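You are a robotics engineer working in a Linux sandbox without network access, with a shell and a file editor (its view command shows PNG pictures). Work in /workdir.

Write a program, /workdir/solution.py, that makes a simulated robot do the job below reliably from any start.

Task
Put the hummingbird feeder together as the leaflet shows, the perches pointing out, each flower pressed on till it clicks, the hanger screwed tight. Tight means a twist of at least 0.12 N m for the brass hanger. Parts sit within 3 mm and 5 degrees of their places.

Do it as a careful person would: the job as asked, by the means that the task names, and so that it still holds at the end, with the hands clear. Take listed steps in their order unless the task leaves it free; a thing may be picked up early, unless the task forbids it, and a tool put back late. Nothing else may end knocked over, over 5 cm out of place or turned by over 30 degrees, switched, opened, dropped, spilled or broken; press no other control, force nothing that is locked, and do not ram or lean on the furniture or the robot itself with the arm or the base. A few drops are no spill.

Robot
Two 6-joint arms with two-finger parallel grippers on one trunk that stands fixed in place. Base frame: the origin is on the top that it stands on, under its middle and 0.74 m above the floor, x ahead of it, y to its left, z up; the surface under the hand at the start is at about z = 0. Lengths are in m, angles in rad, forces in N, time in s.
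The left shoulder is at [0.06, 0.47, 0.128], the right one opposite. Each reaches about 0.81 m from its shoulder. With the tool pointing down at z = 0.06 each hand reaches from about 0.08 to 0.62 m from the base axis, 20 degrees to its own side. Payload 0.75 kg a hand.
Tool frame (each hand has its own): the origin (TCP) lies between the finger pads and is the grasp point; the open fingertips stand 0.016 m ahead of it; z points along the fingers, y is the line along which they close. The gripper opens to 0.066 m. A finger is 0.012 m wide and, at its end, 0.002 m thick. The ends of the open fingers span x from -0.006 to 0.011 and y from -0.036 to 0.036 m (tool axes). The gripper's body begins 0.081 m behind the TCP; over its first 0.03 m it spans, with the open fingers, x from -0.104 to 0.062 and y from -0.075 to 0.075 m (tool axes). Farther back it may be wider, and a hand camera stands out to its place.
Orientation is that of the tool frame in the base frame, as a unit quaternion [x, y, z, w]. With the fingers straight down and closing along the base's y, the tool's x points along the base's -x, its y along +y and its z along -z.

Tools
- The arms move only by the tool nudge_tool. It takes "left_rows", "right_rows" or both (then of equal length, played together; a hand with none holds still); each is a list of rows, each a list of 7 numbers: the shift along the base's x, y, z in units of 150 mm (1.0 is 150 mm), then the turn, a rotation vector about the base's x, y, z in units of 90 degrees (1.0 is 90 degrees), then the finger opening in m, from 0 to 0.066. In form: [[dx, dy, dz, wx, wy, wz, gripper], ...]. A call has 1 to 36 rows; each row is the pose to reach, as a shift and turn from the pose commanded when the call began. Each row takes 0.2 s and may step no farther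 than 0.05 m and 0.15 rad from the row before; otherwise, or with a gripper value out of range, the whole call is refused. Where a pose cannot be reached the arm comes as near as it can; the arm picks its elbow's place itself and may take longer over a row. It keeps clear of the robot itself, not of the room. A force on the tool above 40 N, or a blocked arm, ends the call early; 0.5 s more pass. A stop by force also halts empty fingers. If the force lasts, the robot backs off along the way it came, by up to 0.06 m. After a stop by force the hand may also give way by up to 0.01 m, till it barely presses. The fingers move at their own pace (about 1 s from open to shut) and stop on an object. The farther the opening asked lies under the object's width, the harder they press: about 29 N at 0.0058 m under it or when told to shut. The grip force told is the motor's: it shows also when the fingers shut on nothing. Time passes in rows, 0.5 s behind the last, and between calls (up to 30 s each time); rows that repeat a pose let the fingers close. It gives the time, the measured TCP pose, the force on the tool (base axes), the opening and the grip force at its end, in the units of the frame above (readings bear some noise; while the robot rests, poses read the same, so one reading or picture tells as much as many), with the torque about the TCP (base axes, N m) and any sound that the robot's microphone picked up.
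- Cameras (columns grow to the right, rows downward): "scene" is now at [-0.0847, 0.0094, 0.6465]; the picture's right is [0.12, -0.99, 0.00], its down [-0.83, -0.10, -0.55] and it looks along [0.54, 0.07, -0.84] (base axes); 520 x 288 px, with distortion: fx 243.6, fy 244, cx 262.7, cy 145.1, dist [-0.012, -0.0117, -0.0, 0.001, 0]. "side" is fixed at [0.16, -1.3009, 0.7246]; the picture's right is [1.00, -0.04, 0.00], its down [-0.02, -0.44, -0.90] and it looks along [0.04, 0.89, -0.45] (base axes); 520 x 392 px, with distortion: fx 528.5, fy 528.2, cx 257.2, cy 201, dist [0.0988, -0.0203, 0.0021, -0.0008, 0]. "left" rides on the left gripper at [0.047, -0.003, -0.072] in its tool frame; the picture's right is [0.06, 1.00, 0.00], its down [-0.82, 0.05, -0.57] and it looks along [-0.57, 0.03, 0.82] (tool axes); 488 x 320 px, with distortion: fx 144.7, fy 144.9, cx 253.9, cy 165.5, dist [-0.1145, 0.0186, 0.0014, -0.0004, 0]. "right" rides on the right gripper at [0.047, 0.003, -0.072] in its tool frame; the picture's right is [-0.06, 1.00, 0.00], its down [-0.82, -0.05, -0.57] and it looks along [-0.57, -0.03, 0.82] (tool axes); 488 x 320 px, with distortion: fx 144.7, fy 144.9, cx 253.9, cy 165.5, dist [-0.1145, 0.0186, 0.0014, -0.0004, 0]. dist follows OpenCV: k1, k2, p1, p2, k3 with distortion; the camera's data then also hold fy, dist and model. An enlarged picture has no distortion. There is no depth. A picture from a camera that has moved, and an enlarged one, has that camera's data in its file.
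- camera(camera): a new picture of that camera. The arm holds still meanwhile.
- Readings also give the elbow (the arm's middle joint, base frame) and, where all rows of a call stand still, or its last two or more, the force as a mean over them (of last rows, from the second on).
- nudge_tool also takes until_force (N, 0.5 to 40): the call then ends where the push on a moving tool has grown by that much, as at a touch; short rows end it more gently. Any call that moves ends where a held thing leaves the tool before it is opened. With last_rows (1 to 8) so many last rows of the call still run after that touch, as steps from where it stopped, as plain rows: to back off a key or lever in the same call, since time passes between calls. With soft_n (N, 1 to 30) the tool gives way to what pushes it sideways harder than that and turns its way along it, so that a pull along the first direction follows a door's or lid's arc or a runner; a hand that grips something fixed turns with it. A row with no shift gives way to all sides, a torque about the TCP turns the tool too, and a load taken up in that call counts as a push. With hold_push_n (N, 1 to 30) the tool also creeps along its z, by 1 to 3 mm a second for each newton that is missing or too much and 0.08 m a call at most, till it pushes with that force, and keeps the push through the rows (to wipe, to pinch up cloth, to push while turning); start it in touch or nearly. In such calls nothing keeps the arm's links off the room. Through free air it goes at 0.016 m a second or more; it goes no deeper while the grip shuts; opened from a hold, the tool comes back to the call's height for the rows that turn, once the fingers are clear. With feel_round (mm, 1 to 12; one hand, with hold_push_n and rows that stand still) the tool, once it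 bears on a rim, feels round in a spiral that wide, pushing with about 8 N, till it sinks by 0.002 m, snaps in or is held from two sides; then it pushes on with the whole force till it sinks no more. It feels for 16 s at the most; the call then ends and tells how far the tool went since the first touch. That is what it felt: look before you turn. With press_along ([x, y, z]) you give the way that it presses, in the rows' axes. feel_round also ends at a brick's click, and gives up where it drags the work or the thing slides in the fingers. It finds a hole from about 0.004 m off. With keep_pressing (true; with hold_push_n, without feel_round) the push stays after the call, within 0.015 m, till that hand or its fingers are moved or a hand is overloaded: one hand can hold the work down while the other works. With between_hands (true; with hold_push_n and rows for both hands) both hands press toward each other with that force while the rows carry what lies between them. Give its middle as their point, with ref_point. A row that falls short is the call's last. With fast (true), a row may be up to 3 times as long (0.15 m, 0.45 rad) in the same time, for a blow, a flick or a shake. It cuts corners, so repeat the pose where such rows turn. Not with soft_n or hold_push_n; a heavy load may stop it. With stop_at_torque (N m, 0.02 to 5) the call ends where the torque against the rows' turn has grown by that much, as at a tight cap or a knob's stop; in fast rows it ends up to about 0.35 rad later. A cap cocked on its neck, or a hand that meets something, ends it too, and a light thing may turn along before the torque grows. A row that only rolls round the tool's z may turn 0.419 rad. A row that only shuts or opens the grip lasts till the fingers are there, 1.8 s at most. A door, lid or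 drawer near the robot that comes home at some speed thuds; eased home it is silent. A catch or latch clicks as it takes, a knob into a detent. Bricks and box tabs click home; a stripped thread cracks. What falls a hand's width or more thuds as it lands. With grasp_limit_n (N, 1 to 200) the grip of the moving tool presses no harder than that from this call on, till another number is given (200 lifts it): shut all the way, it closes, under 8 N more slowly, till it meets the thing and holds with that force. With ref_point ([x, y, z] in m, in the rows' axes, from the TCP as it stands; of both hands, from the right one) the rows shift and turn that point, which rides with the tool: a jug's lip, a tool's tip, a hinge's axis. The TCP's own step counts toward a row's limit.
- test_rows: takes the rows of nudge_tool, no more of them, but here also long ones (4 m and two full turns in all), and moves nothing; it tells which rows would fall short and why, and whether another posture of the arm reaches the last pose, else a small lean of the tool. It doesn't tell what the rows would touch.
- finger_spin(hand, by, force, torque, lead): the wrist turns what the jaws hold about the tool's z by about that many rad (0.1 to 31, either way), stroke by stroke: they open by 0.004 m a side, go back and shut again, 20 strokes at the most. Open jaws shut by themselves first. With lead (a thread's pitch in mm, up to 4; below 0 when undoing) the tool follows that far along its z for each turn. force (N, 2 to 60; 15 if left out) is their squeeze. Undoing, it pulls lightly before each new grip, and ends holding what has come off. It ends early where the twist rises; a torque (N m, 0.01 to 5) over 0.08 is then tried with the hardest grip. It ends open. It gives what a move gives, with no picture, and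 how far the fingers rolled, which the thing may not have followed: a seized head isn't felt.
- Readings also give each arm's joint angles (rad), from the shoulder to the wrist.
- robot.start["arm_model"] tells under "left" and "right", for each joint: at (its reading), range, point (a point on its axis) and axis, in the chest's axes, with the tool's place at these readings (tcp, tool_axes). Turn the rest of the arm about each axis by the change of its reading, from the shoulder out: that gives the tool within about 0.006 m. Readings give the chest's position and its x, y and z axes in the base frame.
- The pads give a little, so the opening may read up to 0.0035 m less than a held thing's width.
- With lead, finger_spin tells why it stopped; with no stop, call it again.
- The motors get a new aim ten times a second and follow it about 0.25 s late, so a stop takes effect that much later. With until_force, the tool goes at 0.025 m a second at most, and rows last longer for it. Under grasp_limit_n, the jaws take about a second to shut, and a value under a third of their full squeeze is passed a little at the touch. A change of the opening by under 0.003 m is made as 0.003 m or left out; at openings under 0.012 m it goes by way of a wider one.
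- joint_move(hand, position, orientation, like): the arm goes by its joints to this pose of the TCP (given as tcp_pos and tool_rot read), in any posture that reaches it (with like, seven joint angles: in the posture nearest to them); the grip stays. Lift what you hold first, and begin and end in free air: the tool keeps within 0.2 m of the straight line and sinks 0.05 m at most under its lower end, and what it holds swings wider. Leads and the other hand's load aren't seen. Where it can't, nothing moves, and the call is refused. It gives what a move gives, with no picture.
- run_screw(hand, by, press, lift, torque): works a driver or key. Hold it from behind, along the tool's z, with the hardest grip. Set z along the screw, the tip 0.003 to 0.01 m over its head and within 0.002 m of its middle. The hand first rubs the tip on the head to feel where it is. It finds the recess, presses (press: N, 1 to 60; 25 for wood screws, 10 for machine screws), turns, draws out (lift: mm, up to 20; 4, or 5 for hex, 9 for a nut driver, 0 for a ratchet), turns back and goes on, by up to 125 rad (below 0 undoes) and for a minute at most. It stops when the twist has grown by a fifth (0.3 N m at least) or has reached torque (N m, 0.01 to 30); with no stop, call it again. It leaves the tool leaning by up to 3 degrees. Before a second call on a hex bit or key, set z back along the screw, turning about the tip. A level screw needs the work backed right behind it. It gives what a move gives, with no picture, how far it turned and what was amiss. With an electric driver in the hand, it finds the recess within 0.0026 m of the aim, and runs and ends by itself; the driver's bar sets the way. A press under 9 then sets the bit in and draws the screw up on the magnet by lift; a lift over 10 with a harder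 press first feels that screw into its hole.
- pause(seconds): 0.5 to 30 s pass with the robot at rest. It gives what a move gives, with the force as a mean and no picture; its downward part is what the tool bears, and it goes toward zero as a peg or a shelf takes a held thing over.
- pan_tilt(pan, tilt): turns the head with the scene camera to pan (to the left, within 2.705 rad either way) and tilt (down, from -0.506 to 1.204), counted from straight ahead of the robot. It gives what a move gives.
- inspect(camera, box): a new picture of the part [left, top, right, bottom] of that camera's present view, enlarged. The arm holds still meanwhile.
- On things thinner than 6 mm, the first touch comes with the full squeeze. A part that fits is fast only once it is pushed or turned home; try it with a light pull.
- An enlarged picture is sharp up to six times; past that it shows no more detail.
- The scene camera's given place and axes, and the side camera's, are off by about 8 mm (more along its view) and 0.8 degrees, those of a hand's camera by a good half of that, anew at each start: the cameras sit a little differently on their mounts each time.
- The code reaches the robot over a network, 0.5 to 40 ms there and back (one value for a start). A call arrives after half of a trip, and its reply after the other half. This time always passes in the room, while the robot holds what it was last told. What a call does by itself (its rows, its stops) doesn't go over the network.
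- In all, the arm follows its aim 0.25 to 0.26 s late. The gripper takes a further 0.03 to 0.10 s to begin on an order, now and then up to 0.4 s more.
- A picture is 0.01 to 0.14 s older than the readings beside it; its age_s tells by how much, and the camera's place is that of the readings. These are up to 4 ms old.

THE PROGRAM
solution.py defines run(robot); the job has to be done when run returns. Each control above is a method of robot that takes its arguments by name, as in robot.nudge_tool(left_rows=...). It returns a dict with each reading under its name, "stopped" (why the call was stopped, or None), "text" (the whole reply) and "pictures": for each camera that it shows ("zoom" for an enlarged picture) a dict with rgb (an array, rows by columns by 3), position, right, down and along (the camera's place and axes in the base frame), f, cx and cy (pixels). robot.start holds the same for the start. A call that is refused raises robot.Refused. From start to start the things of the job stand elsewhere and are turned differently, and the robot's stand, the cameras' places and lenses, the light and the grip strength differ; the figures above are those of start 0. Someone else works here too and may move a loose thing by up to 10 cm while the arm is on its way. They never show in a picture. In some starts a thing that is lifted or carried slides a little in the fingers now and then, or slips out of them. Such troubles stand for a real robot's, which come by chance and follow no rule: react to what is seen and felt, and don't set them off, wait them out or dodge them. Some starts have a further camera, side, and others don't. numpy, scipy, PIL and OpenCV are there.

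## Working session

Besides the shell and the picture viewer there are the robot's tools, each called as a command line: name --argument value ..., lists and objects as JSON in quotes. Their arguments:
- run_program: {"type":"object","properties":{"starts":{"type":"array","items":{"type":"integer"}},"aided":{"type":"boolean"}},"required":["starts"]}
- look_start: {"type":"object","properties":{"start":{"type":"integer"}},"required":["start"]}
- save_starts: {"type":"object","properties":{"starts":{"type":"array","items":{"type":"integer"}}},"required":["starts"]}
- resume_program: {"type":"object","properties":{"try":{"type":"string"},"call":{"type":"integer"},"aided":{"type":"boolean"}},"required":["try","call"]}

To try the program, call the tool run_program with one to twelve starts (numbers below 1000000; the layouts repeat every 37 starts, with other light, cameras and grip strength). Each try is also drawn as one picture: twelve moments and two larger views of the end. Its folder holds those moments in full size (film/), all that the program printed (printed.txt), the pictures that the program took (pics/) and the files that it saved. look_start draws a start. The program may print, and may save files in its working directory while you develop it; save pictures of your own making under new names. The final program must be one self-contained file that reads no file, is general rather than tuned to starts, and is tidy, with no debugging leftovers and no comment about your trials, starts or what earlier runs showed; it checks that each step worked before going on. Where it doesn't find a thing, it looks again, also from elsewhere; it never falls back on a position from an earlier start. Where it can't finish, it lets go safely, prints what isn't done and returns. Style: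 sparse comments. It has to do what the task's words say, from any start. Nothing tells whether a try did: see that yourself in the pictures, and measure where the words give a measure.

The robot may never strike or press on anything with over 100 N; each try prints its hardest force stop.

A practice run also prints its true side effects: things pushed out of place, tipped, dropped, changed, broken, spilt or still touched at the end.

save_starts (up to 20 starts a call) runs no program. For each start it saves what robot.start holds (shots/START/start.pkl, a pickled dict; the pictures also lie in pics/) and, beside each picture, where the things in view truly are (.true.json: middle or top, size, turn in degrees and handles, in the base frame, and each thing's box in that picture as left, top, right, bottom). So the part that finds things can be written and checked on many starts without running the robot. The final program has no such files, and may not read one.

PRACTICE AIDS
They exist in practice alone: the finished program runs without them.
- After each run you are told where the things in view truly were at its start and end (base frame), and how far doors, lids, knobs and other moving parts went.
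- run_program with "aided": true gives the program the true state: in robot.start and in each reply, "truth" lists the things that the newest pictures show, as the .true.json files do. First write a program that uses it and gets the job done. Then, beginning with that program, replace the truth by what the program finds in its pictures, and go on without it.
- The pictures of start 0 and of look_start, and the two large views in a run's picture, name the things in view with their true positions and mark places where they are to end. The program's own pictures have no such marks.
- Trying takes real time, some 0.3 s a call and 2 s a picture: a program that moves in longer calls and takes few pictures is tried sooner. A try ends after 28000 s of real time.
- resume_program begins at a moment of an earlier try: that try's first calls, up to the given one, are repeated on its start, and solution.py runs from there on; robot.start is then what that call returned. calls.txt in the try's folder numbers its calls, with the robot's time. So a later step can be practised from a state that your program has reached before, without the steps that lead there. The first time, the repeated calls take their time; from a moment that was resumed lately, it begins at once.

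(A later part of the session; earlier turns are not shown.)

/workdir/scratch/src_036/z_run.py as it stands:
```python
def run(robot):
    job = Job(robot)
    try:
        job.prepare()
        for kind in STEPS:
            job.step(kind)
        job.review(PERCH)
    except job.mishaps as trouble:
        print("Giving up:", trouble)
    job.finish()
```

```bash
cd /workdir && wc -l src/*.py && cat src/j_job.py
```

```text
  234 src/a_geo.py
   87 src/b_chain.py
   78 src/c_picture.py
  170 src/d_fit.py
  123 src/e_parts.py
  291 src/f_arm.py
  198 src/g_sight.py
   68 src/h_calibrate.py
  175 src/i_plan.py
  570 src/j_job.py
   10 src/z_run.py
 2004 total
class Job:
    def __init__(self, robot):
        self.robot, self.arms = robot, [Arm(robot, "left"), Arm(robot, "right")]
        self.basin, self.placed = None, []
        self.leads, self.blanks, self.fumbles = [], [], []
        self.troubles, self.unsure = 0, None
        self.site, self.moves, self.asides = None, 0, 0
        self.hanger_free, self.silent = False, 0
        self.mishaps = (Trouble, robot.Refused, ValueError, cv2.error)

    # What is known of the feeder.

    def feeder(self, loose=()):
        """The model of all that is together, but for the kinds named."""
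        model = BASIN.model
        for kind, goal in self.placed:
            model = model if kind in loose else model.plus(kind.model, goal)
        return model

    def mounted(self, kinds, basin):
        return [(kind.model, basin @ goal) for kind, goal in self.placed if kind in kinds]

    def solid(self, above=0.0):
        if self.basin is None:
            return NOTHING
        parts = [apply(goal, kind.bounds.points() if kind is HANGER else kind.points) for kind, goal in self.placed]
        P = apply(self.basin, np.vstack([BASIN.points] + parts))
        return P[P[:, 2] > above]

    def tall(self):
        return self.solid(32)[::2]

    def free_seats(self, kind):
        taken = [goal[:3, 3] for other, goal in self.placed if other is kind]
        return [seat for seat in kind.seats if all(norm(seat[:3, 3] - p) > 20 for p in taken)]

    def missing(self):
        return [kind for kind in STEPS if self.free_seats(kind)]

    def use(self, arm):
        for other in self.arms:
            if other is not arm:
                other.park(self.tall())
        return arm

    def arm_for(self, point):
        arms = sorted((arm for arm in self.arms if arm.known), key=lambda arm: norm(flat(point) - arm.shoulder))
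        change = self.troubles % 3 == 2 and norm(flat(point) - arms[-1].shoulder) < 540
        return self.use(arms[-1] if change else arms[0])

    # Looking.

    def fit_feeder(self, pic, at=None):
        """The basin's fit in a picture, near its known pose or about a point."""
        model = self.feeder([GASKET])
        if at is None:
            return follow_basin(pic.behind(*self.mounted([GASKET], self.basin)), model, self.basin)
        return search_basin(pic, model, at, 0 if self.basin is None else bearing(self.basin[:, 0]))

    def feeder_spots(self, top):
        return top.spots(BASIN if self.free_seats(COVER) else COVER, 3)

    def scene_picture(self, P):
        return enlarged(self.robot, "scene", self.eye, self.eye.pixels(P))

    def survey(self):
        """Look over the table with the arms out of the way."""
        self.use(None)
        self.pics = [self.scene_picture([(x + a, y + b, 15) for a in (0, 260) for b in (0, 520)])
                     for x in (20, 250) for y in (-500, 0)]
        self.top, self.seen = TopView(self.pics, *TABLE), self.basin
        for at in self.feeder_spots(self.top) + ([] if self.basin is None else [apply(self.basin, BASIN.mark)]):
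            fit = self.fit_feeder(self.scene_picture(ball(at, 140)), at)
            if fit.score > 0.5:
                self.seen = fit.W
                if self.basin is None or norm(flat(fit.W[:3, 3] - self.basin[:3, 3])) > 30:
                    self.basin = pose(flat(fit.W[:3, 3]), rot(Z * bearing(fit.W[:, 0])))
                return

    def sweep(self):
        """Pictures of the table from the hands' cameras, for what the head cannot see."""
        for x, y in ((150, 290), (380, 300), (300, 60), (380, -200), (150, -230)):
            at = np.array([x, y, 15.0])
            arm = self.arm_for(at)
            arm.opening = 66
            arm.travel(arm.facing(at, 340, bearing(arm.shoulder - at)), self.tall())
            yield arm.picture(ball(at, 190)), at

    def loose_spots(self, kind, pics, low, high, basin):
        alike = [other for other in STEPS if {other.colour, kind.colour} in ({kind.colour}, {"yellow", "brass"})]
        rod = [(BASIN.model, basin)] if kind.colour in ("yellow", "brass") and self.free_seats(COVER) else []
        return TopView([pic.behind(*self.mounted(alike, basin), *rod) for pic in pics], low, high).spots(kind)

    def places(self, kind):
        """Where to look for a loose part: first where one was seen, then anew, then from elsewhere."""
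        def fresh(spots):
            return [at for at in spots if all(other is not kind or norm(at - p) > 14 for other, p in self.blanks)]

        while self.leads:
            yield self.leads.pop(0)
        self.survey()
        self.leads = fresh(self.loose_spots(kind, self.pics, *TABLE, self.seen))
        self.leads.sort(key=lambda at: sum(norm(flat(at - T[:3, 3])) < 30 for T in self.fumbles) // 2
                        + (norm(flat(at - self.seen[:3, 3])) < 115))
        while self.leads:
            yield self.leads.pop(0)
        for pic, at in self.sweep():
            yield from fresh(self.loose_spots(kind, [pic], at - 210, at + 210, self.basin))[:3]
        self.blanks = []

    def study(self, arm, kind, at):
        """A close look at a place. Gives the fit of a part of this kind, or None."""
        arm.opening, reach = 66, kind.radius + 45
        arm.travel(arm.facing(at, 185 + 0.8 * kind.radius, bearing(arm.shoulder - at)), self.tall())
        pic = arm.picture(ball(at, reach))
        spots = self.loose_spots(kind, [pic], at - reach - 20, at + reach + 20, self.basin)
        for spot in sorted(spots[:3], key=lambda spot: norm(spot - at))[:2]:
            on_feeder = norm(flat(spot - self.basin[:3, 3])) < 110
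            guessed = guesses(pic, kind, spot, (5, 22, 38, 60) if on_feeder else (5,))
            if guessed:
                other = self.second_look(arm, pic, apply(guessed[0][0], kind.mark), kind.radius + 22)
                fit = identify([pic, other], kind, guessed)
                if fit is not None and all(norm(apply(W, kind.mark) - apply(fit.W, kind.mark)) > 13
                                           for _, W in self.mounted([kind], self.basin)):
                    return fit

    def second_look(self, arm, pic, point, radius):
        """Another picture of a point, from well to one side of the first."""
        sight = pic.place[:3, 3] - point
        for yaw, tilt in ((0, 28), (50, 22), (-50, 22), (0, -33), (100, 15), (-100, 15), (0, 45), (60, -30), (-60, -30)):
            T = arm.facing(point, norm(sight), camera_side(pic.tool) + yaw * DEG, tilt * DEG)
            apart = angle(sight, (T @ arm.mount)[:3, 3] - point)
            if apart > 22 * DEG and arm.lowest(T) > 44 and arm.room(T, self.tall()) > 12 and arm.admits(T):
                arm.travel(T, self.tall())
                break
        return arm.picture(ball(point, radius))

    def find(self, kind):
        for at in self.places(kind):
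            arm = self.arm_for(at)
            fit = self.study(arm, kind, at)
            if fit is not None:
                return arm, fit
            self.blanks.append((kind, at))
        raise Trouble(f"no {kind.name} is in sight")

    def locate(self, arm, pic):
        """Take the basin's pose from a picture; if it is not there, search in a wider one."""
        fit = self.fit_feeder(pic)
        if fit.score < 0.6:
            middle = apply(self.basin, BASIN.mark)
            wide = arm.picture(ball(middle, 240)).behind(*pic.hidden[1:2] if arm.load else ())
            spots = self.feeder_spots(TopView([wide], middle - 220, middle + 220))
            fit = max([fit] + [self.fit_feeder(wide, at) for at in [middle] + spots[:2]], key=worth)
            if fit.score < 0.6:
                raise Trouble("the basin is not where it was")
        self.basin = fit.W
        return fit

    def check_load(self, arm):
        load = arm.load
        if abs(arm.gap - load.hold.width + 1) > 4:
            raise Trouble(f"the {load.kind.name} has left the fingers")
        pic = arm.picture(ball(apply(arm.tool @ load.H, load.kind.mark), min(load.kind.radius, 76) + 4))
        fit = fit_load(pic, load)
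        if fit.score < 0.55:
            raise Trouble(f"the {load.kind.name} sits badly in the fingers")
        load.H = inv(pic.tool) @ fit.W

    def seat_of(self, kind, W, seats):
        """The pose on one of these seats that a part has, in the basin's axes, or None."""
        for seat in seats:
            off = difference(self.basin @ seat, W)
            spin = wrap(bearing((inv(self.basin @ seat) @ W)[:, 0]), 2 * np.pi / kind.spins) if kind.spins < 5 else 0
            lean = angle(W[:3, 2], self.basin[:3, 2])
            level = off[2] + kind.radius * lean < 5.5 if kind.wide else lean < 8 * DEG
            if norm(off[:2]) < 2.8 and abs(off[2]) < 5 and abs(spin) < 3.6 * DEG and level:
                return seat @ turn(Z * bearing((inv(self.basin @ seat) @ W)[:, 0]))

    def inspect(self, arm, kind, goal, turned=0):
        """Look at a seat. Gives the pose of the part on it, or None."""
        point = apply(self.basin @ goal, kind.mark)
        arm.opening = 66
        arm.travel(arm.facing(point, 150 + 0.8 * kind.radius, camera_side(arm.tool) + turned * DEG), self.tall())
        pic = arm.picture(ball(point, kind.radius + 40))
        self.locate(arm, pic.behind((kind.model, self.basin @ goal)))
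        fit = max((follow_part(pic.behind((self.feeder(), self.basin)), kind, self.basin @ goal @ turn(Z * a * DEG))
                   for a in range(0, 180, 30 if kind is HANGER else 180)), key=worth)
        seat = min(kind.seats, key=lambda seat: norm(seat[:3, 3] - goal[:3, 3]))
        return self.seat_of(kind, fit.W, [seat]) if fit.score > 0.55 else None

    def confirm(self, kind):
        """Count the part on the seat last worked on, if it sits well. Else that is the next place to look at."""
        arm, goal, snaps = self.unsure
        found = self.inspect(self.use(arm), kind, goal)
        for _ in range(2):
            if found is not None and kind is FLOWER and arm.snaps == snaps and not self.press_flower(arm, found):
                found = self.inspect(arm, kind, goal)
        if found is not None and kind is HANGER:
            self.tighten(arm, found)
        self.unsure = None
        if found is None:
            print(f"No {kind.name} sits well on the seat.")
            self.leads = [apply(self.basin @ goal, kind.mark)]
            return False
        self.placed.append((kind, found))
        self.leads = self.leads if self.free_seats(kind) else []
        self.silent += kind is FLOWER and arm.snaps == snaps
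        return True

    # Handling.

    def choose(self, arm, kind, fit, aims):
        """The best grasp that serves the first aim that any grasp serves, and that aim."""
        ranked = ranked_grasps(arm, self.top, fit.pics[0], kind, fit.W)
        solid, barred = NOTHING if kind is BASIN else self.solid(), []

        def like(T, others, degrees):
            return sum(norm(T[:3, 3] - V[:3, 3]) < 15 and norm(twist(T, V)[3:]) < degrees * DEG for V in others)

        ranked.sort(key=lambda entry: entry[0] + 2 * like(entry[2].tool(fit.W), self.fumbles, 22))
        for aim in aims:
            serves = {}
            for _, number, grasp in ranked:
                T = grasp.tool(fit.W)
                if serves.get(number) is False or like(T, barred, 14) or arm.joints_for(T) is None:
                    continue
                arm.opening = grasp.opening
                if number not in serves:
                    serves[number] = aim(arm, grasp) is not None
                if serves[number] and gripper(grasp.opening).distance(apply(inv(T), solid)) > 0.5:
                    if np.isfinite(arm.strain(backed(T, grasp.stand_off()), 3)) and arm.admits(backed(T, grasp.stand_off()), T):
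                        return grasp, aim
                    barred.append(T)
        raise Trouble(f"there is no way to take the {kind.name}")

    def pick(self, arm, grasp, W):
        kind, T = grasp.kind, grasp.tool(W)
        self.fumbles.append(T)
        arm.opening, back = grasp.opening, grasp.stand_off()
        arm.travel(backed(T, back), np.vstack([self.tall(), apply(W, kind.points[::4])]))
        pic = arm.picture(ball(apply(W, kind.mark), kind.radius + 8))
        fit = self.fit_feeder(pic) if kind is BASIN else follow_part(pic, kind, W)
        if fit.score < 0.5:
            raise Trouble(f"the {kind.name} is not where it was")
        if kind is not PERCH:
            moved = pose(fit.W[:3, 3], align(W[:3, 2], fit.W[:3, 2]) @ W[:3, :3])
            grasp = Grasp(kind, grasp.hold, grasp.H @ inv(moved) @ fit.W)
        T = grasp.tool(fit.W)
        arm.move(arm.within_reach(backed(T, back - 9)), backed(T, 14), step=20)
        arm.settle(backed(T, 14), 0.8, 3)
        arm.move(T, step=5, free=False)
        if arm.miss(T) @ T[:3, 2] > 2:
            arm.move(backed(T, -1), free=False)
            if arm.miss(T) @ T[:3, 2] > grasp.hold.depth + 1.5:
                raise Trouble(f"the fingers do not get round the {kind.name}")
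            arm.send([arm.q])
        arm.grip(0)
        if abs(arm.gap - grasp.hold.width + 1) > 3.5:
            raise Trouble(f"the fingers did not get the {kind.name}")
        slid = apply(inv(arm.tool) @ fit.W, grasp.point) - grasp.hold.pads
        grasp.H = pose(slid * [1, 0, 1]) @ grasp.H
        arm.load = grasp
        arm.move(raised(arm.tool, 26), step=9, free=False)
        self.fumbles.pop()

    def unhand(self, arm, opening):
        arm.opening, arm.load = min(66, opening), None
        arm.send([arm.q] * (2 + int((opening - arm.gap) / 12)))

    def release(self, arm, back=38):
        self.unhand(arm, arm.gap + 10)
        arm.move(arm.within_reach(backed(arm.tool, back)), step=13, free=False)

    def touch_down(self, arm, T):
        """Lower the load till the table bears it, and let go."""
        arm.move(raised(T, 8), step=15)
        for height in range(2, -14, -3):
            arm.move(raised(T, height), free=False, step=3)
            if -arm.miss(T)[2] - height > 3:
                break
        W = arm.tool @ arm.load.H
        self.release(arm)
        return W

    def standing(self, arm, grasp, upright=True):
        return set_down_pose(arm, self.top, grasp, free_spot(arm, self.top, self.basin), self.solid(), upright)

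    def lying(self, arm, grasp):
        return self.standing(arm, grasp, False)

    def put_aside(self, arm, aims):
        kind = arm.load.kind
        T = next((T for T in (aim(arm, arm.load) for aim in aims) if T is not None), None)
        if T is None:
            raise Trouble(f"there is no place to put the {kind.name} down")
        arm.travel(raised(T, 30), self.tall())
        self.leads.insert(0, flat(apply(self.touch_down(arm, T), kind.mark)) + 15 * Z)
        self.asides += 1
        if self.asides > 2:
            self.site, self.asides, self.troubles = None, 0, self.troubles + 1

    def goal_for(self, arm, grasp, slack=9):
        return placement(arm, grasp, self.basin, self.free_seats(grasp.kind), self.solid(), slack)

    def vantage(self, arm, T):
        """A pose near T from which the camera sees the seat and the feeder past the load."""
        kind, hover, back = arm.load.kind, raised(T, arm.load.kind.clear), -heading(camera_side(T))
        mouth, best = apply(T @ arm.load.H, Z * (kind.entry + 2)), (-1, hover)
        for shift in [back * d for d in (0, 25, 50, 90, 140)] + [np.cross(back, Z) * d for d in (110, -110, 190, -190)]:
            V = pose(shift) @ hover
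            if arm.room(V, self.tall()) > 8 and np.isfinite(arm.strain(V)):
                pic = arm.view(copy.copy(arm.lens), V).behind((kind.model, V @ arm.load.H))
                seen = min(Outline(pic, self.feeder(), self.basin).share, 0.45) + 0.3 * pic.clear(mouth[None])[0]
                if seen - norm(shift) / 900 > best[0] and arm.admits(V):
                    best = (seen - norm(shift) / 900, V)
        return best[1]

    def lower(self, arm, T, gate, feel=True):
        """Whether the load goes down past a height over T at which it may catch."""
        arm.move(raised(T, gate + 3.5), step=12)
        arm.settle(raised(T, gate + 3.5), 0.5)
        for depth in (2.5, 6):
            arm.move(raised(T, gate - depth), step=2, free=False)
        if feel and -arm.miss(T)[2] > gate - 3:
            arm.feel()
        return -arm.miss(T)[2] < gate - 3

    def seat(self, arm, T):
        """Push the load home. From here on it is never lifted unseen, for it may have snapped fast."""
        kind, arm.load = arm.load.kind, None
        if kind is GASKET:
            # Drawn against the near wall, its far side drops in and the outer finger gets past the rim.
            out = unit(flat(T[:3, 3] - self.basin[:3, 3]))
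            for by, height in ((4.5, 4), (4.5, -0.5), (2, -1)):
                arm.move(pose(out * by + Z * height) @ T, step=2, free=False)
            return
        for height in (*np.arange(1, -arm.miss(T)[2] - 2, 6)[::-1], -3):
            arm.move(raised(T, height), step=3, free=False)
            if -arm.miss(T)[2] > height + 7:
                break
        for force in (8, 13):
            if -arm.miss(T)[2] > 2:
                arm.press(force)

    def press_flower(self, arm, goal):
        """Bear on the flower's top with the fingertips till it snaps."""
        top, snaps = apply(self.basin @ goal, 22 * Z), arm.snaps
        poses = (downward(top, bearing(top - self.basin[:3, 3]) + yaw * DEG) @ pose(-TIPS) for yaw in (0, 180, 30, -30))
        T = min((arm.within_reach(raised(T, 30), top) for T in poses), key=lambda T: angle(T[:3, 2], -Z) + arm.strain(T) / 4)
        T = pose(top - apply(T, TIPS)) @ T
        arm.opening = 16
        arm.travel(raised(T, 25), self.tall())
        arm.move(raised(T, 6), step=10)
        arm.settle(raised(T, 6), 1.0, 3)
        arm.move(raised(T, -3), step=3, free=False)
        for force in (8, 14, 19, 23, 27, 30):
            if arm.snaps == snaps and arm.force[2] < 36:
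                arm.press(force)
        self.release(arm)
        return arm.snaps > snaps

    def tighten(self, arm, goal):
        """Turn the hanger by its ring till it is tight. The fingertips bear on its knob, which holds the feeder still."""
        def above(height, roll):
            p = apply(self.basin, goal[:3, 3] * Z + height * Z) + TIPS[2] * Z
            q = arm.joints_for(downward(p, bearing(arm.shoulder - p)))
            if q is None:
                raise Trouble("the hanger is out of reach")
            return arm.chain.forward(np.r_[q[:5], sense * roll] + arm.offsets)

        def first_roll(ring):
            lead = (ring - bearing(above(20, -2.85)[:, 0])) % np.pi
            return -2.85 + (np.pi - lead + 0.2) * (lead > 1.15)

        def stroke(first, step):
            """The wrist's angle at which the hanger held against it, or None."""
            for to in [first, *np.linspace(first, 2.85, int((2.85 - first) / step) + 2)]:
                twists.append(arm.roll(sense * to, 18))
                idle = np.clip(max(twists[:10]), 0.08, 0.16)
                if twists[-1] > idle + 0.2 or min(twists[-5:]) > idle + 0.12:
                    return to

        sense, twists, held = -np.sign(arm.chain.links(arm.q)[2][5, 2]), [], None
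        roll, arm.opening = first_roll(bearing((self.basin @ goal)[:, 0])), 46
        arm.travel(above(92, roll), self.tall())
        arm.settle(above(92, roll), 1.5)
        try:
            for _ in range(12):
                arm.move(above(23, roll), step=15)
                pic = arm.picture(ball(apply(self.basin, 30 * Z), 95))
                self.locate(arm, pic.behind((HANGER.bounds, self.basin @ goal)))
                arm.settle(above(20, roll), 0.6)
                arm.grip(0)
                arm.move(above(12, roll), step=3, free=False)
                # It counts as tight only if it holds again at once under a fresh grip.
                before, held = held, stroke(roll, 0.36 if held is None else 0.13)
                for push in (8, 0):
                    arm.roll(arm.q[5] - sense * 0.03, push)
                if before is not None and held is not None and held < roll + 1.3:
                    return
                roll = first_roll(bearing(arm.tool[:, 0]) + 0.3)
                self.unhand(arm, 46)
                arm.move(above(23, sense * arm.q[5]), step=5, free=False)
            raise Trouble("the hanger does not get tight")
        finally:
            self.unhand(arm, 46)
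            arm.move(raised(arm.tool, 85), step=15, free=False)

    def insert(self, arm):
        """Bring the load onto a free seat, still gripped. Gives its pose in the basin's axes, and the tool's."""
        kind = arm.load.kind
        for _ in range(2 if kind is COVER else 4):
            goal = self.goal_for(arm, arm.load, slack=4)
            if goal is None:
                break
            planned = self.basin @ goal @ inv(arm.load.H)
            arm.travel(raised(planned, kind.clear) if kind is COVER else self.vantage(arm, planned), self.tall())
            self.check_load(arm)
            if kind is not COVER:
                near = apply(self.basin, goal[:3, 3] * [0.5, 0.5, 0] + 30 * Z)
                self.locate(arm, arm.picture(ball(near, 95)).behind((kind.model, arm.tool @ arm.load.H)))
            T = self.basin @ goal @ inv(arm.load.H)
            if norm(twist(planned, T)[:3]) > 15 or norm(twist(planned, T)[3:]) > 8 * DEG:
                continue
            arm.travel(raised(T, kind.clear), self.tall())
            if kind is GASKET:
                arm.settle(raised(T, kind.clear), 1.0, 2)
            if kind is COVER and not self.lower(arm, T, ROD_TOP - goal[2, 3] - 7, feel=False):
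                break
            self.unsure = (arm, goal, arm.snaps)
            if self.lower(arm, T, kind.entry):
                return goal, T
            arm.move(raised(arm.tool, 5), raised(T, kind.clear), step=15)
        raise Trouble(f"the {kind.name} does not go onto its seat")

    def fit_one(self):
        """One go at putting the next part on. If it lies badly for that, it is only laid out better."""
        kind = self.missing()[0]
        if self.unsure and not kind.wide:
            self.survey()
            if self.confirm(kind):
                return
        self.unsure = None
        self.site_basin()
        arm, fit = self.find(kind)
        seated = self.seat_of(kind, fit.W, self.free_seats(kind))
        if seated is not None:
            self.unsure = (arm, seated, arm.snaps)
            if self.confirm(kind):
                return
        aside = [self.standing, self.lying]
        aims = [functools.partial(self.goal_for, slack=18), self.goal_for]
        if kind is COVER and norm(flat(fit.W[:3, 3] - self.basin[:3, 3])) < 100:
            aims = []
        elif kind is COVER and not self.review(arm, GASKET):
            # The held cover hides the feeder, so this is also the last look at where that stands.
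            return
        grasp, aim = self.choose(arm, kind, fit, aims + aside)
        self.pick(arm, grasp, fit.W)
        if aim in aside:
            self.check_load(arm)
            return self.put_aside(arm, aside)
        self.asides = 0
        goal, T = self.insert(arm)
        self.seat(arm, T)
        self.release(arm, 88 if kind is HANGER else 38)
        self.confirm(kind)

    def recover(self):
        """Put down what a hand still holds and get both hands clear."""
        for arm in self.arms:
            with contextlib.suppress(*self.mishaps):
                if arm.load and arm.gap > 3:
                    arm.move(arm.within_reach(raised(arm.tool, arm.load.kind.clear)), free=False, step=15)
                    self.put_aside(arm, [self.standing, self.lying])
            with contextlib.suppress(*self.mishaps):
                if arm.load or not arm.parked and arm.lowest(arm.tool) < 130:
                    self.release(arm)

    def persist(self, done, action, tries):
        for _ in range(tries):
            if done():
                return
            try:
                action()
            except self.mishaps as trouble:
                print("Trying again:", trouble)
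                self.troubles, self.leads = self.troubles + 1, []
                self.recover()
        if not done():
            raise Trouble("too many attempts have failed")

    # The steps.

    def learn_arm(self):
        """Calibrate one more arm, the nearer to the basin first."""
        if any(arm.known for arm in self.arms):
            self.site_basin()
        self.basin = None
        self.survey()
        if self.basin is None:
            raise Trouble("the basin is not in sight")
        arm = min((arm for arm in self.arms if not arm.known), key=lambda arm: norm(self.basin[:3, 3] - arm.shoulder))
        self.basin = calibrate(self.use(arm), self.basin)

    def site_basin(self):
        """Carry the basin to a better place, if there is one and the cover is not yet on."""
        stayed = self.site is not None and norm(flat(self.basin[:3, 3] - self.site)) < 25
        if stayed or self.moves == 6 or not self.free_seats(COVER):
            return
        self.survey()
        bare = TopView([pic.behind(*self.mounted(STEPS, self.seen)) for pic in self.pics], *TABLE)
        site = basin_site(self.arms, bare, self.seen)
        if site is not None:
            self.moves += 1
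            arm, middle = self.arm_for(self.basin[:3, 3]), apply(self.basin, BASIN.mark)
            arm.travel(arm.facing(middle, 260, bearing(arm.shoulder - middle)), self.tall())
            fit = self.locate(arm, arm.picture(ball(middle, 120)))
            grasp, _ = self.choose(arm, BASIN, fit, [lambda arm, grasp: arm.joints_for(raised(site @ inv(grasp.H), 45))])
            self.pick(arm, grasp, fit.W)
            T = site @ inv(arm.load.H)
            arm.move(raised(arm.tool, 12), raised(T, 38), step=20)
            self.basin = self.touch_down(arm, T)
        self.site = self.basin[:3, 3]

    def free_hanger(self):
        """Lay the hanger elsewhere if it touches a part that is needed before it."""
        arm, fit = self.find(HANGER)
        pic, near = fit.pics[0], (apply(fit.W, HANGER.points)[:, None] + ball(0, 4)).reshape(-1, 3)
        others = np.max([tint(pic, kind.colour) for kind in (PERCH, GASKET, MOAT)], 0)
        if (sample(others, pic.pixels(near)[None, ::3]) > 0.6).mean() > 0.002:
            self.pick(arm, self.choose(arm, HANGER, fit, [self.lying])[0], fit.W)
            self.check_load(arm)
            self.put_aside(arm, [self.lying])
        self.hanger_free = True

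    def prepare(self):
        self.use(None)
        self.robot.pan_tilt(pan=0.0, tilt=1.05)
        self.eye = Picture(self.robot.camera(camera="scene")["pictures"]["scene"])
        self.persist(lambda: all(arm.known for arm in self.arms), self.learn_arm, 9)
        with contextlib.suppress(Trouble):
            self.persist(lambda: self.hanger_free, self.free_hanger, 3)

    def assemble(self):
        self.leads = []
        self.persist(lambda: not self.missing(), self.fit_one, 50)

    def review(self, arm, kind):
        """Look at the parts of a kind once more. One that has come off no longer counts."""
        for entry in [entry for entry in self.placed if entry[0] is kind]:
            self.placed = [other for other in self.placed if other is not entry]
            try:
                if self.inspect(self.use(arm), *entry) is None and self.inspect(arm, *entry, turned=35) is None:
                    print(f"A {kind.name} is off its seat.")
                    entry, self.leads = None, []
            finally:
                self.placed += [entry] if entry else []
        return not self.free_seats(kind)

    def finish(self):
        self.recover()
        for arm in self.arms:
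            with contextlib.suppress(*self.mishaps):
                arm.park(self.tall())
        missing = [f"{len(self.free_seats(kind))} {kind.name}" for kind in self.missing()]
        if self.silent:
            missing.append(f"{self.silent} flower not heard to click")
        print("Not done: " + ", ".join(missing) if missing else "Done: the feeder is together and the hanger is tight.")
```

```bash
cd /workdir && cat src/f_arm.py src/z_run.py
```

```text
DOWN = np.diag([-1.0, 1.0, -1.0])
ROW_UNITS = np.array([150] * 3 + [np.pi / 2] * 3)
STIFFNESS = np.array([200, 200, 200, 100, 100, 50])
NOTHING = np.zeros((0, 3))


class Trouble(Exception):
    """A step went wrong in a way that a fresh attempt may mend."""


def downward(p, yaw, tilt=0.0):
    """A tool pose with the camera on the side `yaw`; a tilt above 0 lowers the camera."""
    return pose(p, rot(Z * (yaw + np.pi)) @ rot(-Y * tilt) @ DOWN)


def camera_side(T):
    return bearing(T[:3, 1]) + np.pi / 2


def backed(T, by):
    return T @ pose(-Z * by)


class Arm:
    """One arm, moved in true poses: zero errors and the friction of its joints are made up for."""

    def __init__(self, robot, hand):
        self.robot, self.hand = robot, hand
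        self.chain = Chain(robot.start, hand)
        self.shoulder = flat(self.chain.points[0])
        self.lens = Picture(robot.start["pictures"][hand])
        self.told_mount = inv(read_pose(robot.start, hand)) @ self.lens.place
        self.mount = self.told_mount
        self.offsets = np.zeros(6)
        self.snaps, self.parked, self.known = 0, False, False
        self.note(robot.start)
        self.opening, self.load = min(self.gap, 66), None
        self.sag, self.play = np.array([[0, 16, 8, 0, 2, 0], [7, 9, 7, 3, 3, 3]]) * 1e-3
        self.way, self.doubt = np.zeros(6), np.tile(np.diag([6e-3, 4e-3]) ** 2, (6, 1, 1))
        self.command_present_pose()

    def note(self, reply):
        self.reply = reply
        told = np.array(reply[self.hand + "_joint angles"])[JOINTS]
        q = self.chain.refine(read_pose(reply, self.hand), told)
        self.q = told if q is None else q
        self.gap = reply[self.hand + "_finger_gap"] * 1000
        self.force = np.array(reply[self.hand + "_contact_force"])
        self.snaps += bool(re.search(r"heard:.*(snap|click)", reply["text"]))

    def command_present_pose(self):
        """Rows count from the commanded pose, so that has to be known. `aim` is that pose with the arm's sag."""
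        T, self.aim = self.chain.forward(self.q), self.q + self.sag
        with contextlib.suppress(self.robot.Refused):
            self.note(self.robot.joint_move(hand=self.hand, position=(T[:3, 3] / 1000).tolist(),
                                            orientation=Rotation.from_matrix(T[:3, :3]).as_quat().tolist(),
                                            like=self.reply[self.hand + "_joint angles"]))

    @property
    def tool(self):
        return self.chain.forward(self.q + self.offsets)

    def joints_for(self, T):
        q = self.chain.inverse(T)
        return q - self.offsets if q is not None and self.chain.allows(q - self.offsets) else None

    def strain(self, T, slack=0.0):
        """How awkward a pose is: 0 at ease, about 1 with the arm stretched or the wrist at its end."""
        q = self.joints_for(T)
        if q is None or self.chain.slack(q) < slack or abs(q[5]) > 2.97 - slack / 100:
            return np.inf
        return ramp(self.chain.slack(q), 30, 0) + ramp(abs(q[5]), 2.6, 3.0)

    def rows(self, aims):
        start, *poses = (self.chain.forward(q - self.sag) for q in (self.aim, *aims))
        return {self.hand + "_rows": [[*twist(start, T) / ROW_UNITS, self.opening / 1000] for T in poses]}

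    def send(self, aims, **options):
        """Command these joint angles, one after the other. Gives the reason if the robot stopped."""
        self.parked, steps = False, [self.aim]
        for q in aims:
            steps += self.chain.steps(steps[-1], q)
        for first in range(1, len(steps), 24):
            part = steps[first:first + 24]
            self.note(self.robot.nudge_tool(**self.rows(part), **options))
            self.aim = part[-1].copy()
            if self.reply["stopped"] or "out of reach" in self.reply["text"] or norm(self.aim - self.q) > 0.25:
                reason = self.reply["stopped"] or "it fell short"
                self.command_present_pose()
                return reason

    def follow(self, path, free=True):
        """Run through joint angles, leading each joint by its play. In free air, learn from where it ends."""
        aims, last, aim, began = [], self.q, self.aim, self.q
        for q in path:
            moves = np.abs(q - last) > 8e-4
            self.way = np.where(moves, np.sign(q - last), self.way)
            aim = np.where(moves, q + self.way * self.play, aim)
            last = np.where(moves, q, last)
            aims.append(aim)
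        stopped = self.send(aims)
        if stopped:
            raise Trouble(f"the {self.hand} arm was stopped: {stopped}")
        if free and norm(self.force) < 16:
            self.learn(began)

    def learn(self, began):
        """A Kalman step for each joint: how far it sags, and how wide its play is."""
        far = norm(self.q - began)
        for j, P in enumerate(self.doubt):
            P += np.diag([min(0.012 * far, 6e-3) + 5e-4, 3e-4]) ** 2
            h = np.array([1, self.way[j]])
            miss = self.aim[j] - self.q[j] - self.way[j] * self.play[j]
            if abs(self.q[j] - began[j]) < 1e-3 and -2 * self.play[j] < miss * self.way[j] < 0:
                continue
            gain = P @ h / (h @ P @ h + (2.5e-3 + min(0.02 * far, 4e-3)) ** 2)
            P -= np.outer(gain, h @ P)
            self.aim[j] -= gain[0] * miss
            self.sag[j] -= gain[0] * miss
            self.play[j] = np.clip(self.play[j] + gain[1] * miss, 1e-3, 0.03)

    def limber(self):
        """Rock all joints to and fro to learn their play."""
        middle = self.q
        for side in (1, -1, 1, -1, 1, -1):
            self.follow([middle + side * np.array([6, 6, -6, 6, 6, 6]) * s for s in (5e-4, 1.5e-3)])

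    def line(self, goal, q0, step):
        """Joint angles along a straight line of the tool's point."""
        q1 = self.joints_for(goal)
        if q1 is None:
            raise Trouble(f"the {self.hand} arm cannot reach {goal[:3, 3].round()}")
        turns = [self.chain.forward(q0 + (q1 - q0) * s + self.offsets) for s in np.linspace(0, 1, 9)]
        turned = 8 * max(norm(twist(A, B)[3:]) for A, B in zip(turns, turns[1:]))
        p0 = turns[0][:3, 3]
        n = int(max(norm(goal[:3, 3] - p0) / step, turned / 0.12)) + 1
        path = []
        for s in np.arange(1, n + 1) / n:
            q = q0 + (q1 - q0) * s + self.offsets
            on_line = self.chain.refine(pose(p0 + (goal[:3, 3] - p0) * s, self.chain.forward(q)[:3, :3]), q)
            path.append((q if on_line is None else on_line) - self.offsets)
        return path

    def legs(self, goals, step):
        legs = []
        for goal in goals:
            legs.append(self.line(goal, legs[-1][-1] if legs else self.q, step))
        return legs

    def glide(self, path, free=True):
        before = path[-2] if len(path) > 1 else self.q
        if norm(path[-1] - before) > 0.03:
            path = path[:-1] + [path[-1] + unit(before - path[-1]) * 0.012, path[-1]]
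        self.follow(path, free)

    def move(self, *goals, step=35.0, free=True):
        self.glide(sum(self.legs(goals, step), []), free)

    def within_reach(self, T, about=None):
        """T, leant toward the middle of the arm's range and turned off the wrist's end as far as it takes."""
        about = T[:3, 3] if about is None else about
        axis = unit(np.cross(about - self.shoulder, Z)) * np.sign(norm(flat(about) - self.shoulder) - 330)
        for lean, spin in itertools.product(range(0, 60, 5), (0, 15, -15)):
            leant = swung(swung(T, Z * spin * DEG, about), axis * lean * DEG, about)
            if self.joints_for(leant) is not None:
                return leant
        return T

    def miss(self, goal):
        return goal[:3, 3] - self.tool[:3, 3]

    def settle(self, goal, within=0.5, tries=4):
        for _ in range(tries):
            if norm(self.miss(goal) * [1, 1, 0.5]) < within or norm(self.force) > 22:
                break
            self.move(goal)

    def press(self, force):
        """Bear straight down: each joint's aim is set off by its share of the force."""
        lead = self.chain.jacobian(self.q + self.offsets)[1][2] / 1000 * -force / STIFFNESS
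        self.follow([self.q + lead * share for share in (0.7, 1, 1)], free=False)

    def feel(self):
        """Feel round for the opening under the load, and sink into it."""
        self.note(self.robot.nudge_tool(**self.rows([self.aim] * 4), hold_push_n=5, feel_round=4, press_along=[0, 0, -1]))
        self.command_present_pose()

    def roll(self, to, push):
        """Turn the wrist while bearing down and giving way sideways. Gives the torque against a clockwise turn."""
        aim = self.aim + 0.5 * (self.force - push * Z) @ self.chain.jacobian(self.q + self.offsets)[1][:3] / 1000 / STIFFNESS
        aim[5] = to
        stopped = self.send([aim], stop_at_torque=0.25)
        if stopped and "torque" not in stopped:
            raise Trouble(f"the {self.hand} arm was stopped: {stopped}")
        return np.inf if stopped else self.reply[self.hand + "_torque"][2]

    def grip(self, opening):
        self.opening = float(np.clip(opening, 0, 66))
        self.send([self.aim])

    def lowest(self, T):
        low = apply(T, corners(round(self.gap)))[:, 2].min()
        return min(low, self.load.kind.lowest(T @ self.load.H)) if self.load else low

    def room(self, T, points):
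        """How far the hand and its load stay from these points."""
        P = apply(inv(T), points)
        room = gripper(round(max(self.gap, self.opening))).distance(P)
        return min(room, self.load.kind.bounds.distance(apply(inv(self.load.H), P))) if self.load else room

    def clearance(self, T, gap):
        """Roughly how far the hand stays from the room that the robot keeps free round the arm's foot and the post."""
        balls = np.array([(0, side * y, z, r) for side in (-1, 1)
                          for y, z, r in ((gap / 2 + 5, -20, 26), (gap / 2 + 2, -67, 46), (57, -91, 37))]
                         + [(57, 0, -90, 25), (-90, 0, -118, 32), (0, 0, -155, 35), (0, 0, -210, 35)])
        P = apply(T, balls[:, :3])
        body = ((self.shoulder, 30, 109), (self.shoulder, 124, 46), (0, 30, 46), (0, 600, 14))
        return min((np.hypot(norm(flat(P) - foot), np.maximum(P[:, 2] - top, 0)) - radius - balls[:, 3]).min()
                   for foot, top, radius in body)

    def hindered(self, path):
        """The numbers of those joint angles at which the arm would meet the robot's body."""
        if all(self.clearance(self.chain.forward(q + self.offsets), self.opening) > 35 for q in path):
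            return []
        if abs(self.gap - self.opening) > 3 and not self.load:
            self.grip(self.opening)
        picked = np.unique(np.linspace(0, len(path) - 1, 24).round().astype(int))
        text = self.robot.test_rows(**self.rows([path[k] for k in picked]))["text"]
        short = re.search(r"fall short: rows? ([\d, ]+)", text)
        return [picked[int(k) - 1] for k in re.findall(r"\d+", short[1])] if short else []

    def admits(self, *poses):
        """Whether the arm can take these poses in turn, and the last one with some way to spare."""
        p = flat(poses[-1][:3, 3])
        body = min((self.shoulder, 0 * p), key=lambda centre: norm(centre - p))
        qs = [self.joints_for(T) for T in (*poses, pose(7 * unit(body - p) - 2 * Z) @ poses[-1])]
        if any(q is None for q in qs) or any(self.clearance(T, self.opening) < -4 for T in poses):
            return False
        return all(k < 3 for k in self.hindered(list(np.linspace(self.q, qs[0], 5)[1:-1]) + qs))

    def routes(self, goal):
        for height in (52, 80, 110, 140, 180):
            ends = [self.within_reach(raised(T, max(0, height - self.lowest(T)))) for T in (self.tool, goal)]
            yield ends
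            if min(T[0, 3] for T in ends) < 260:
                out = [self.within_reach(pose(X * max(0, 260 - T[0, 3])) @ T) for T in ends]
                yield [ends[0], *out, ends[1]]

    def travel(self, goal, tall=NOTHING):
        """Up, across and down, by the lowest route that passes the points of the tall things."""
        fallback, least = None, min(8, *(self.clearance(T, self.opening) - 2 for T in (self.tool, goal)))
        for stops in self.routes(goal):
            try:
                legs = self.legs(stops + [goal], 40)
            except Trouble:
                continue
            across = np.array(sum(legs[1:-1], legs[0][-1:]))
            poses = [self.chain.forward(q + self.offsets) for q in (*across, *(across[1:] + across[:-1]) / 2)]
            if all(map(self.chain.allows, across[1:-1])) and all(
                    self.lowest(T) > 44 and self.room(T, tall) > 11 and self.clearance(T, self.opening) > least
                    for T in poses):
                fallback = sum(legs, [])
                if not self.hindered(fallback):
                    break
        if fallback is None:
            raise Trouble(f"the {self.hand} arm finds no way to {goal[:3, 3].round()}")
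        self.glide(fallback)

    def park(self, tall=NOTHING):
        if not self.parked:
            self.travel(downward([270, 560 * np.sign(self.shoulder[1]), 200], np.pi), tall)
            self.parked = True

    def view(self, pic, T):
        """The picture as taken from the tool pose T."""
        pic.tool, pic.place, pic.hidden = T, T @ self.mount, [(fingers(round(self.gap)), T)]
        return pic

    def picture(self, P):
        """An enlarged picture of the hand's camera that takes in these points."""
        uv = self.lens.project(apply(inv(self.tool @ self.mount), P))
        pic = enlarged(self.robot, self.hand, self.lens, uv)
        q = self.chain.refine(pic.place @ inv(self.told_mount), self.q)
        pic.q = self.q if q is None else q
        return self.view(pic, self.chain.forward(pic.q + self.offsets))

    def facing(self, point, distance, yaw, tilt=0.0, lean=15 * DEG):
        """The tool pose from which the camera sees a point `lean` off the fingers' direction."""
        T = downward((0, 0, 0), yaw, tilt)
        seen = self.mount[:3, 3] + distance * np.array([-np.sin(lean), 0, np.cos(lean)])
        return self.within_reach(pose(point - apply(T, seen)) @ T, point)
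def run(robot):
    job = Job(robot)
    try:
        job.prepare()
        job.assemble()
        job.review(job.arms[0], PERCH)
        job.assemble()
    except job.mishaps as trouble:
        print("Giving up:", trouble)
    job.finish()
```

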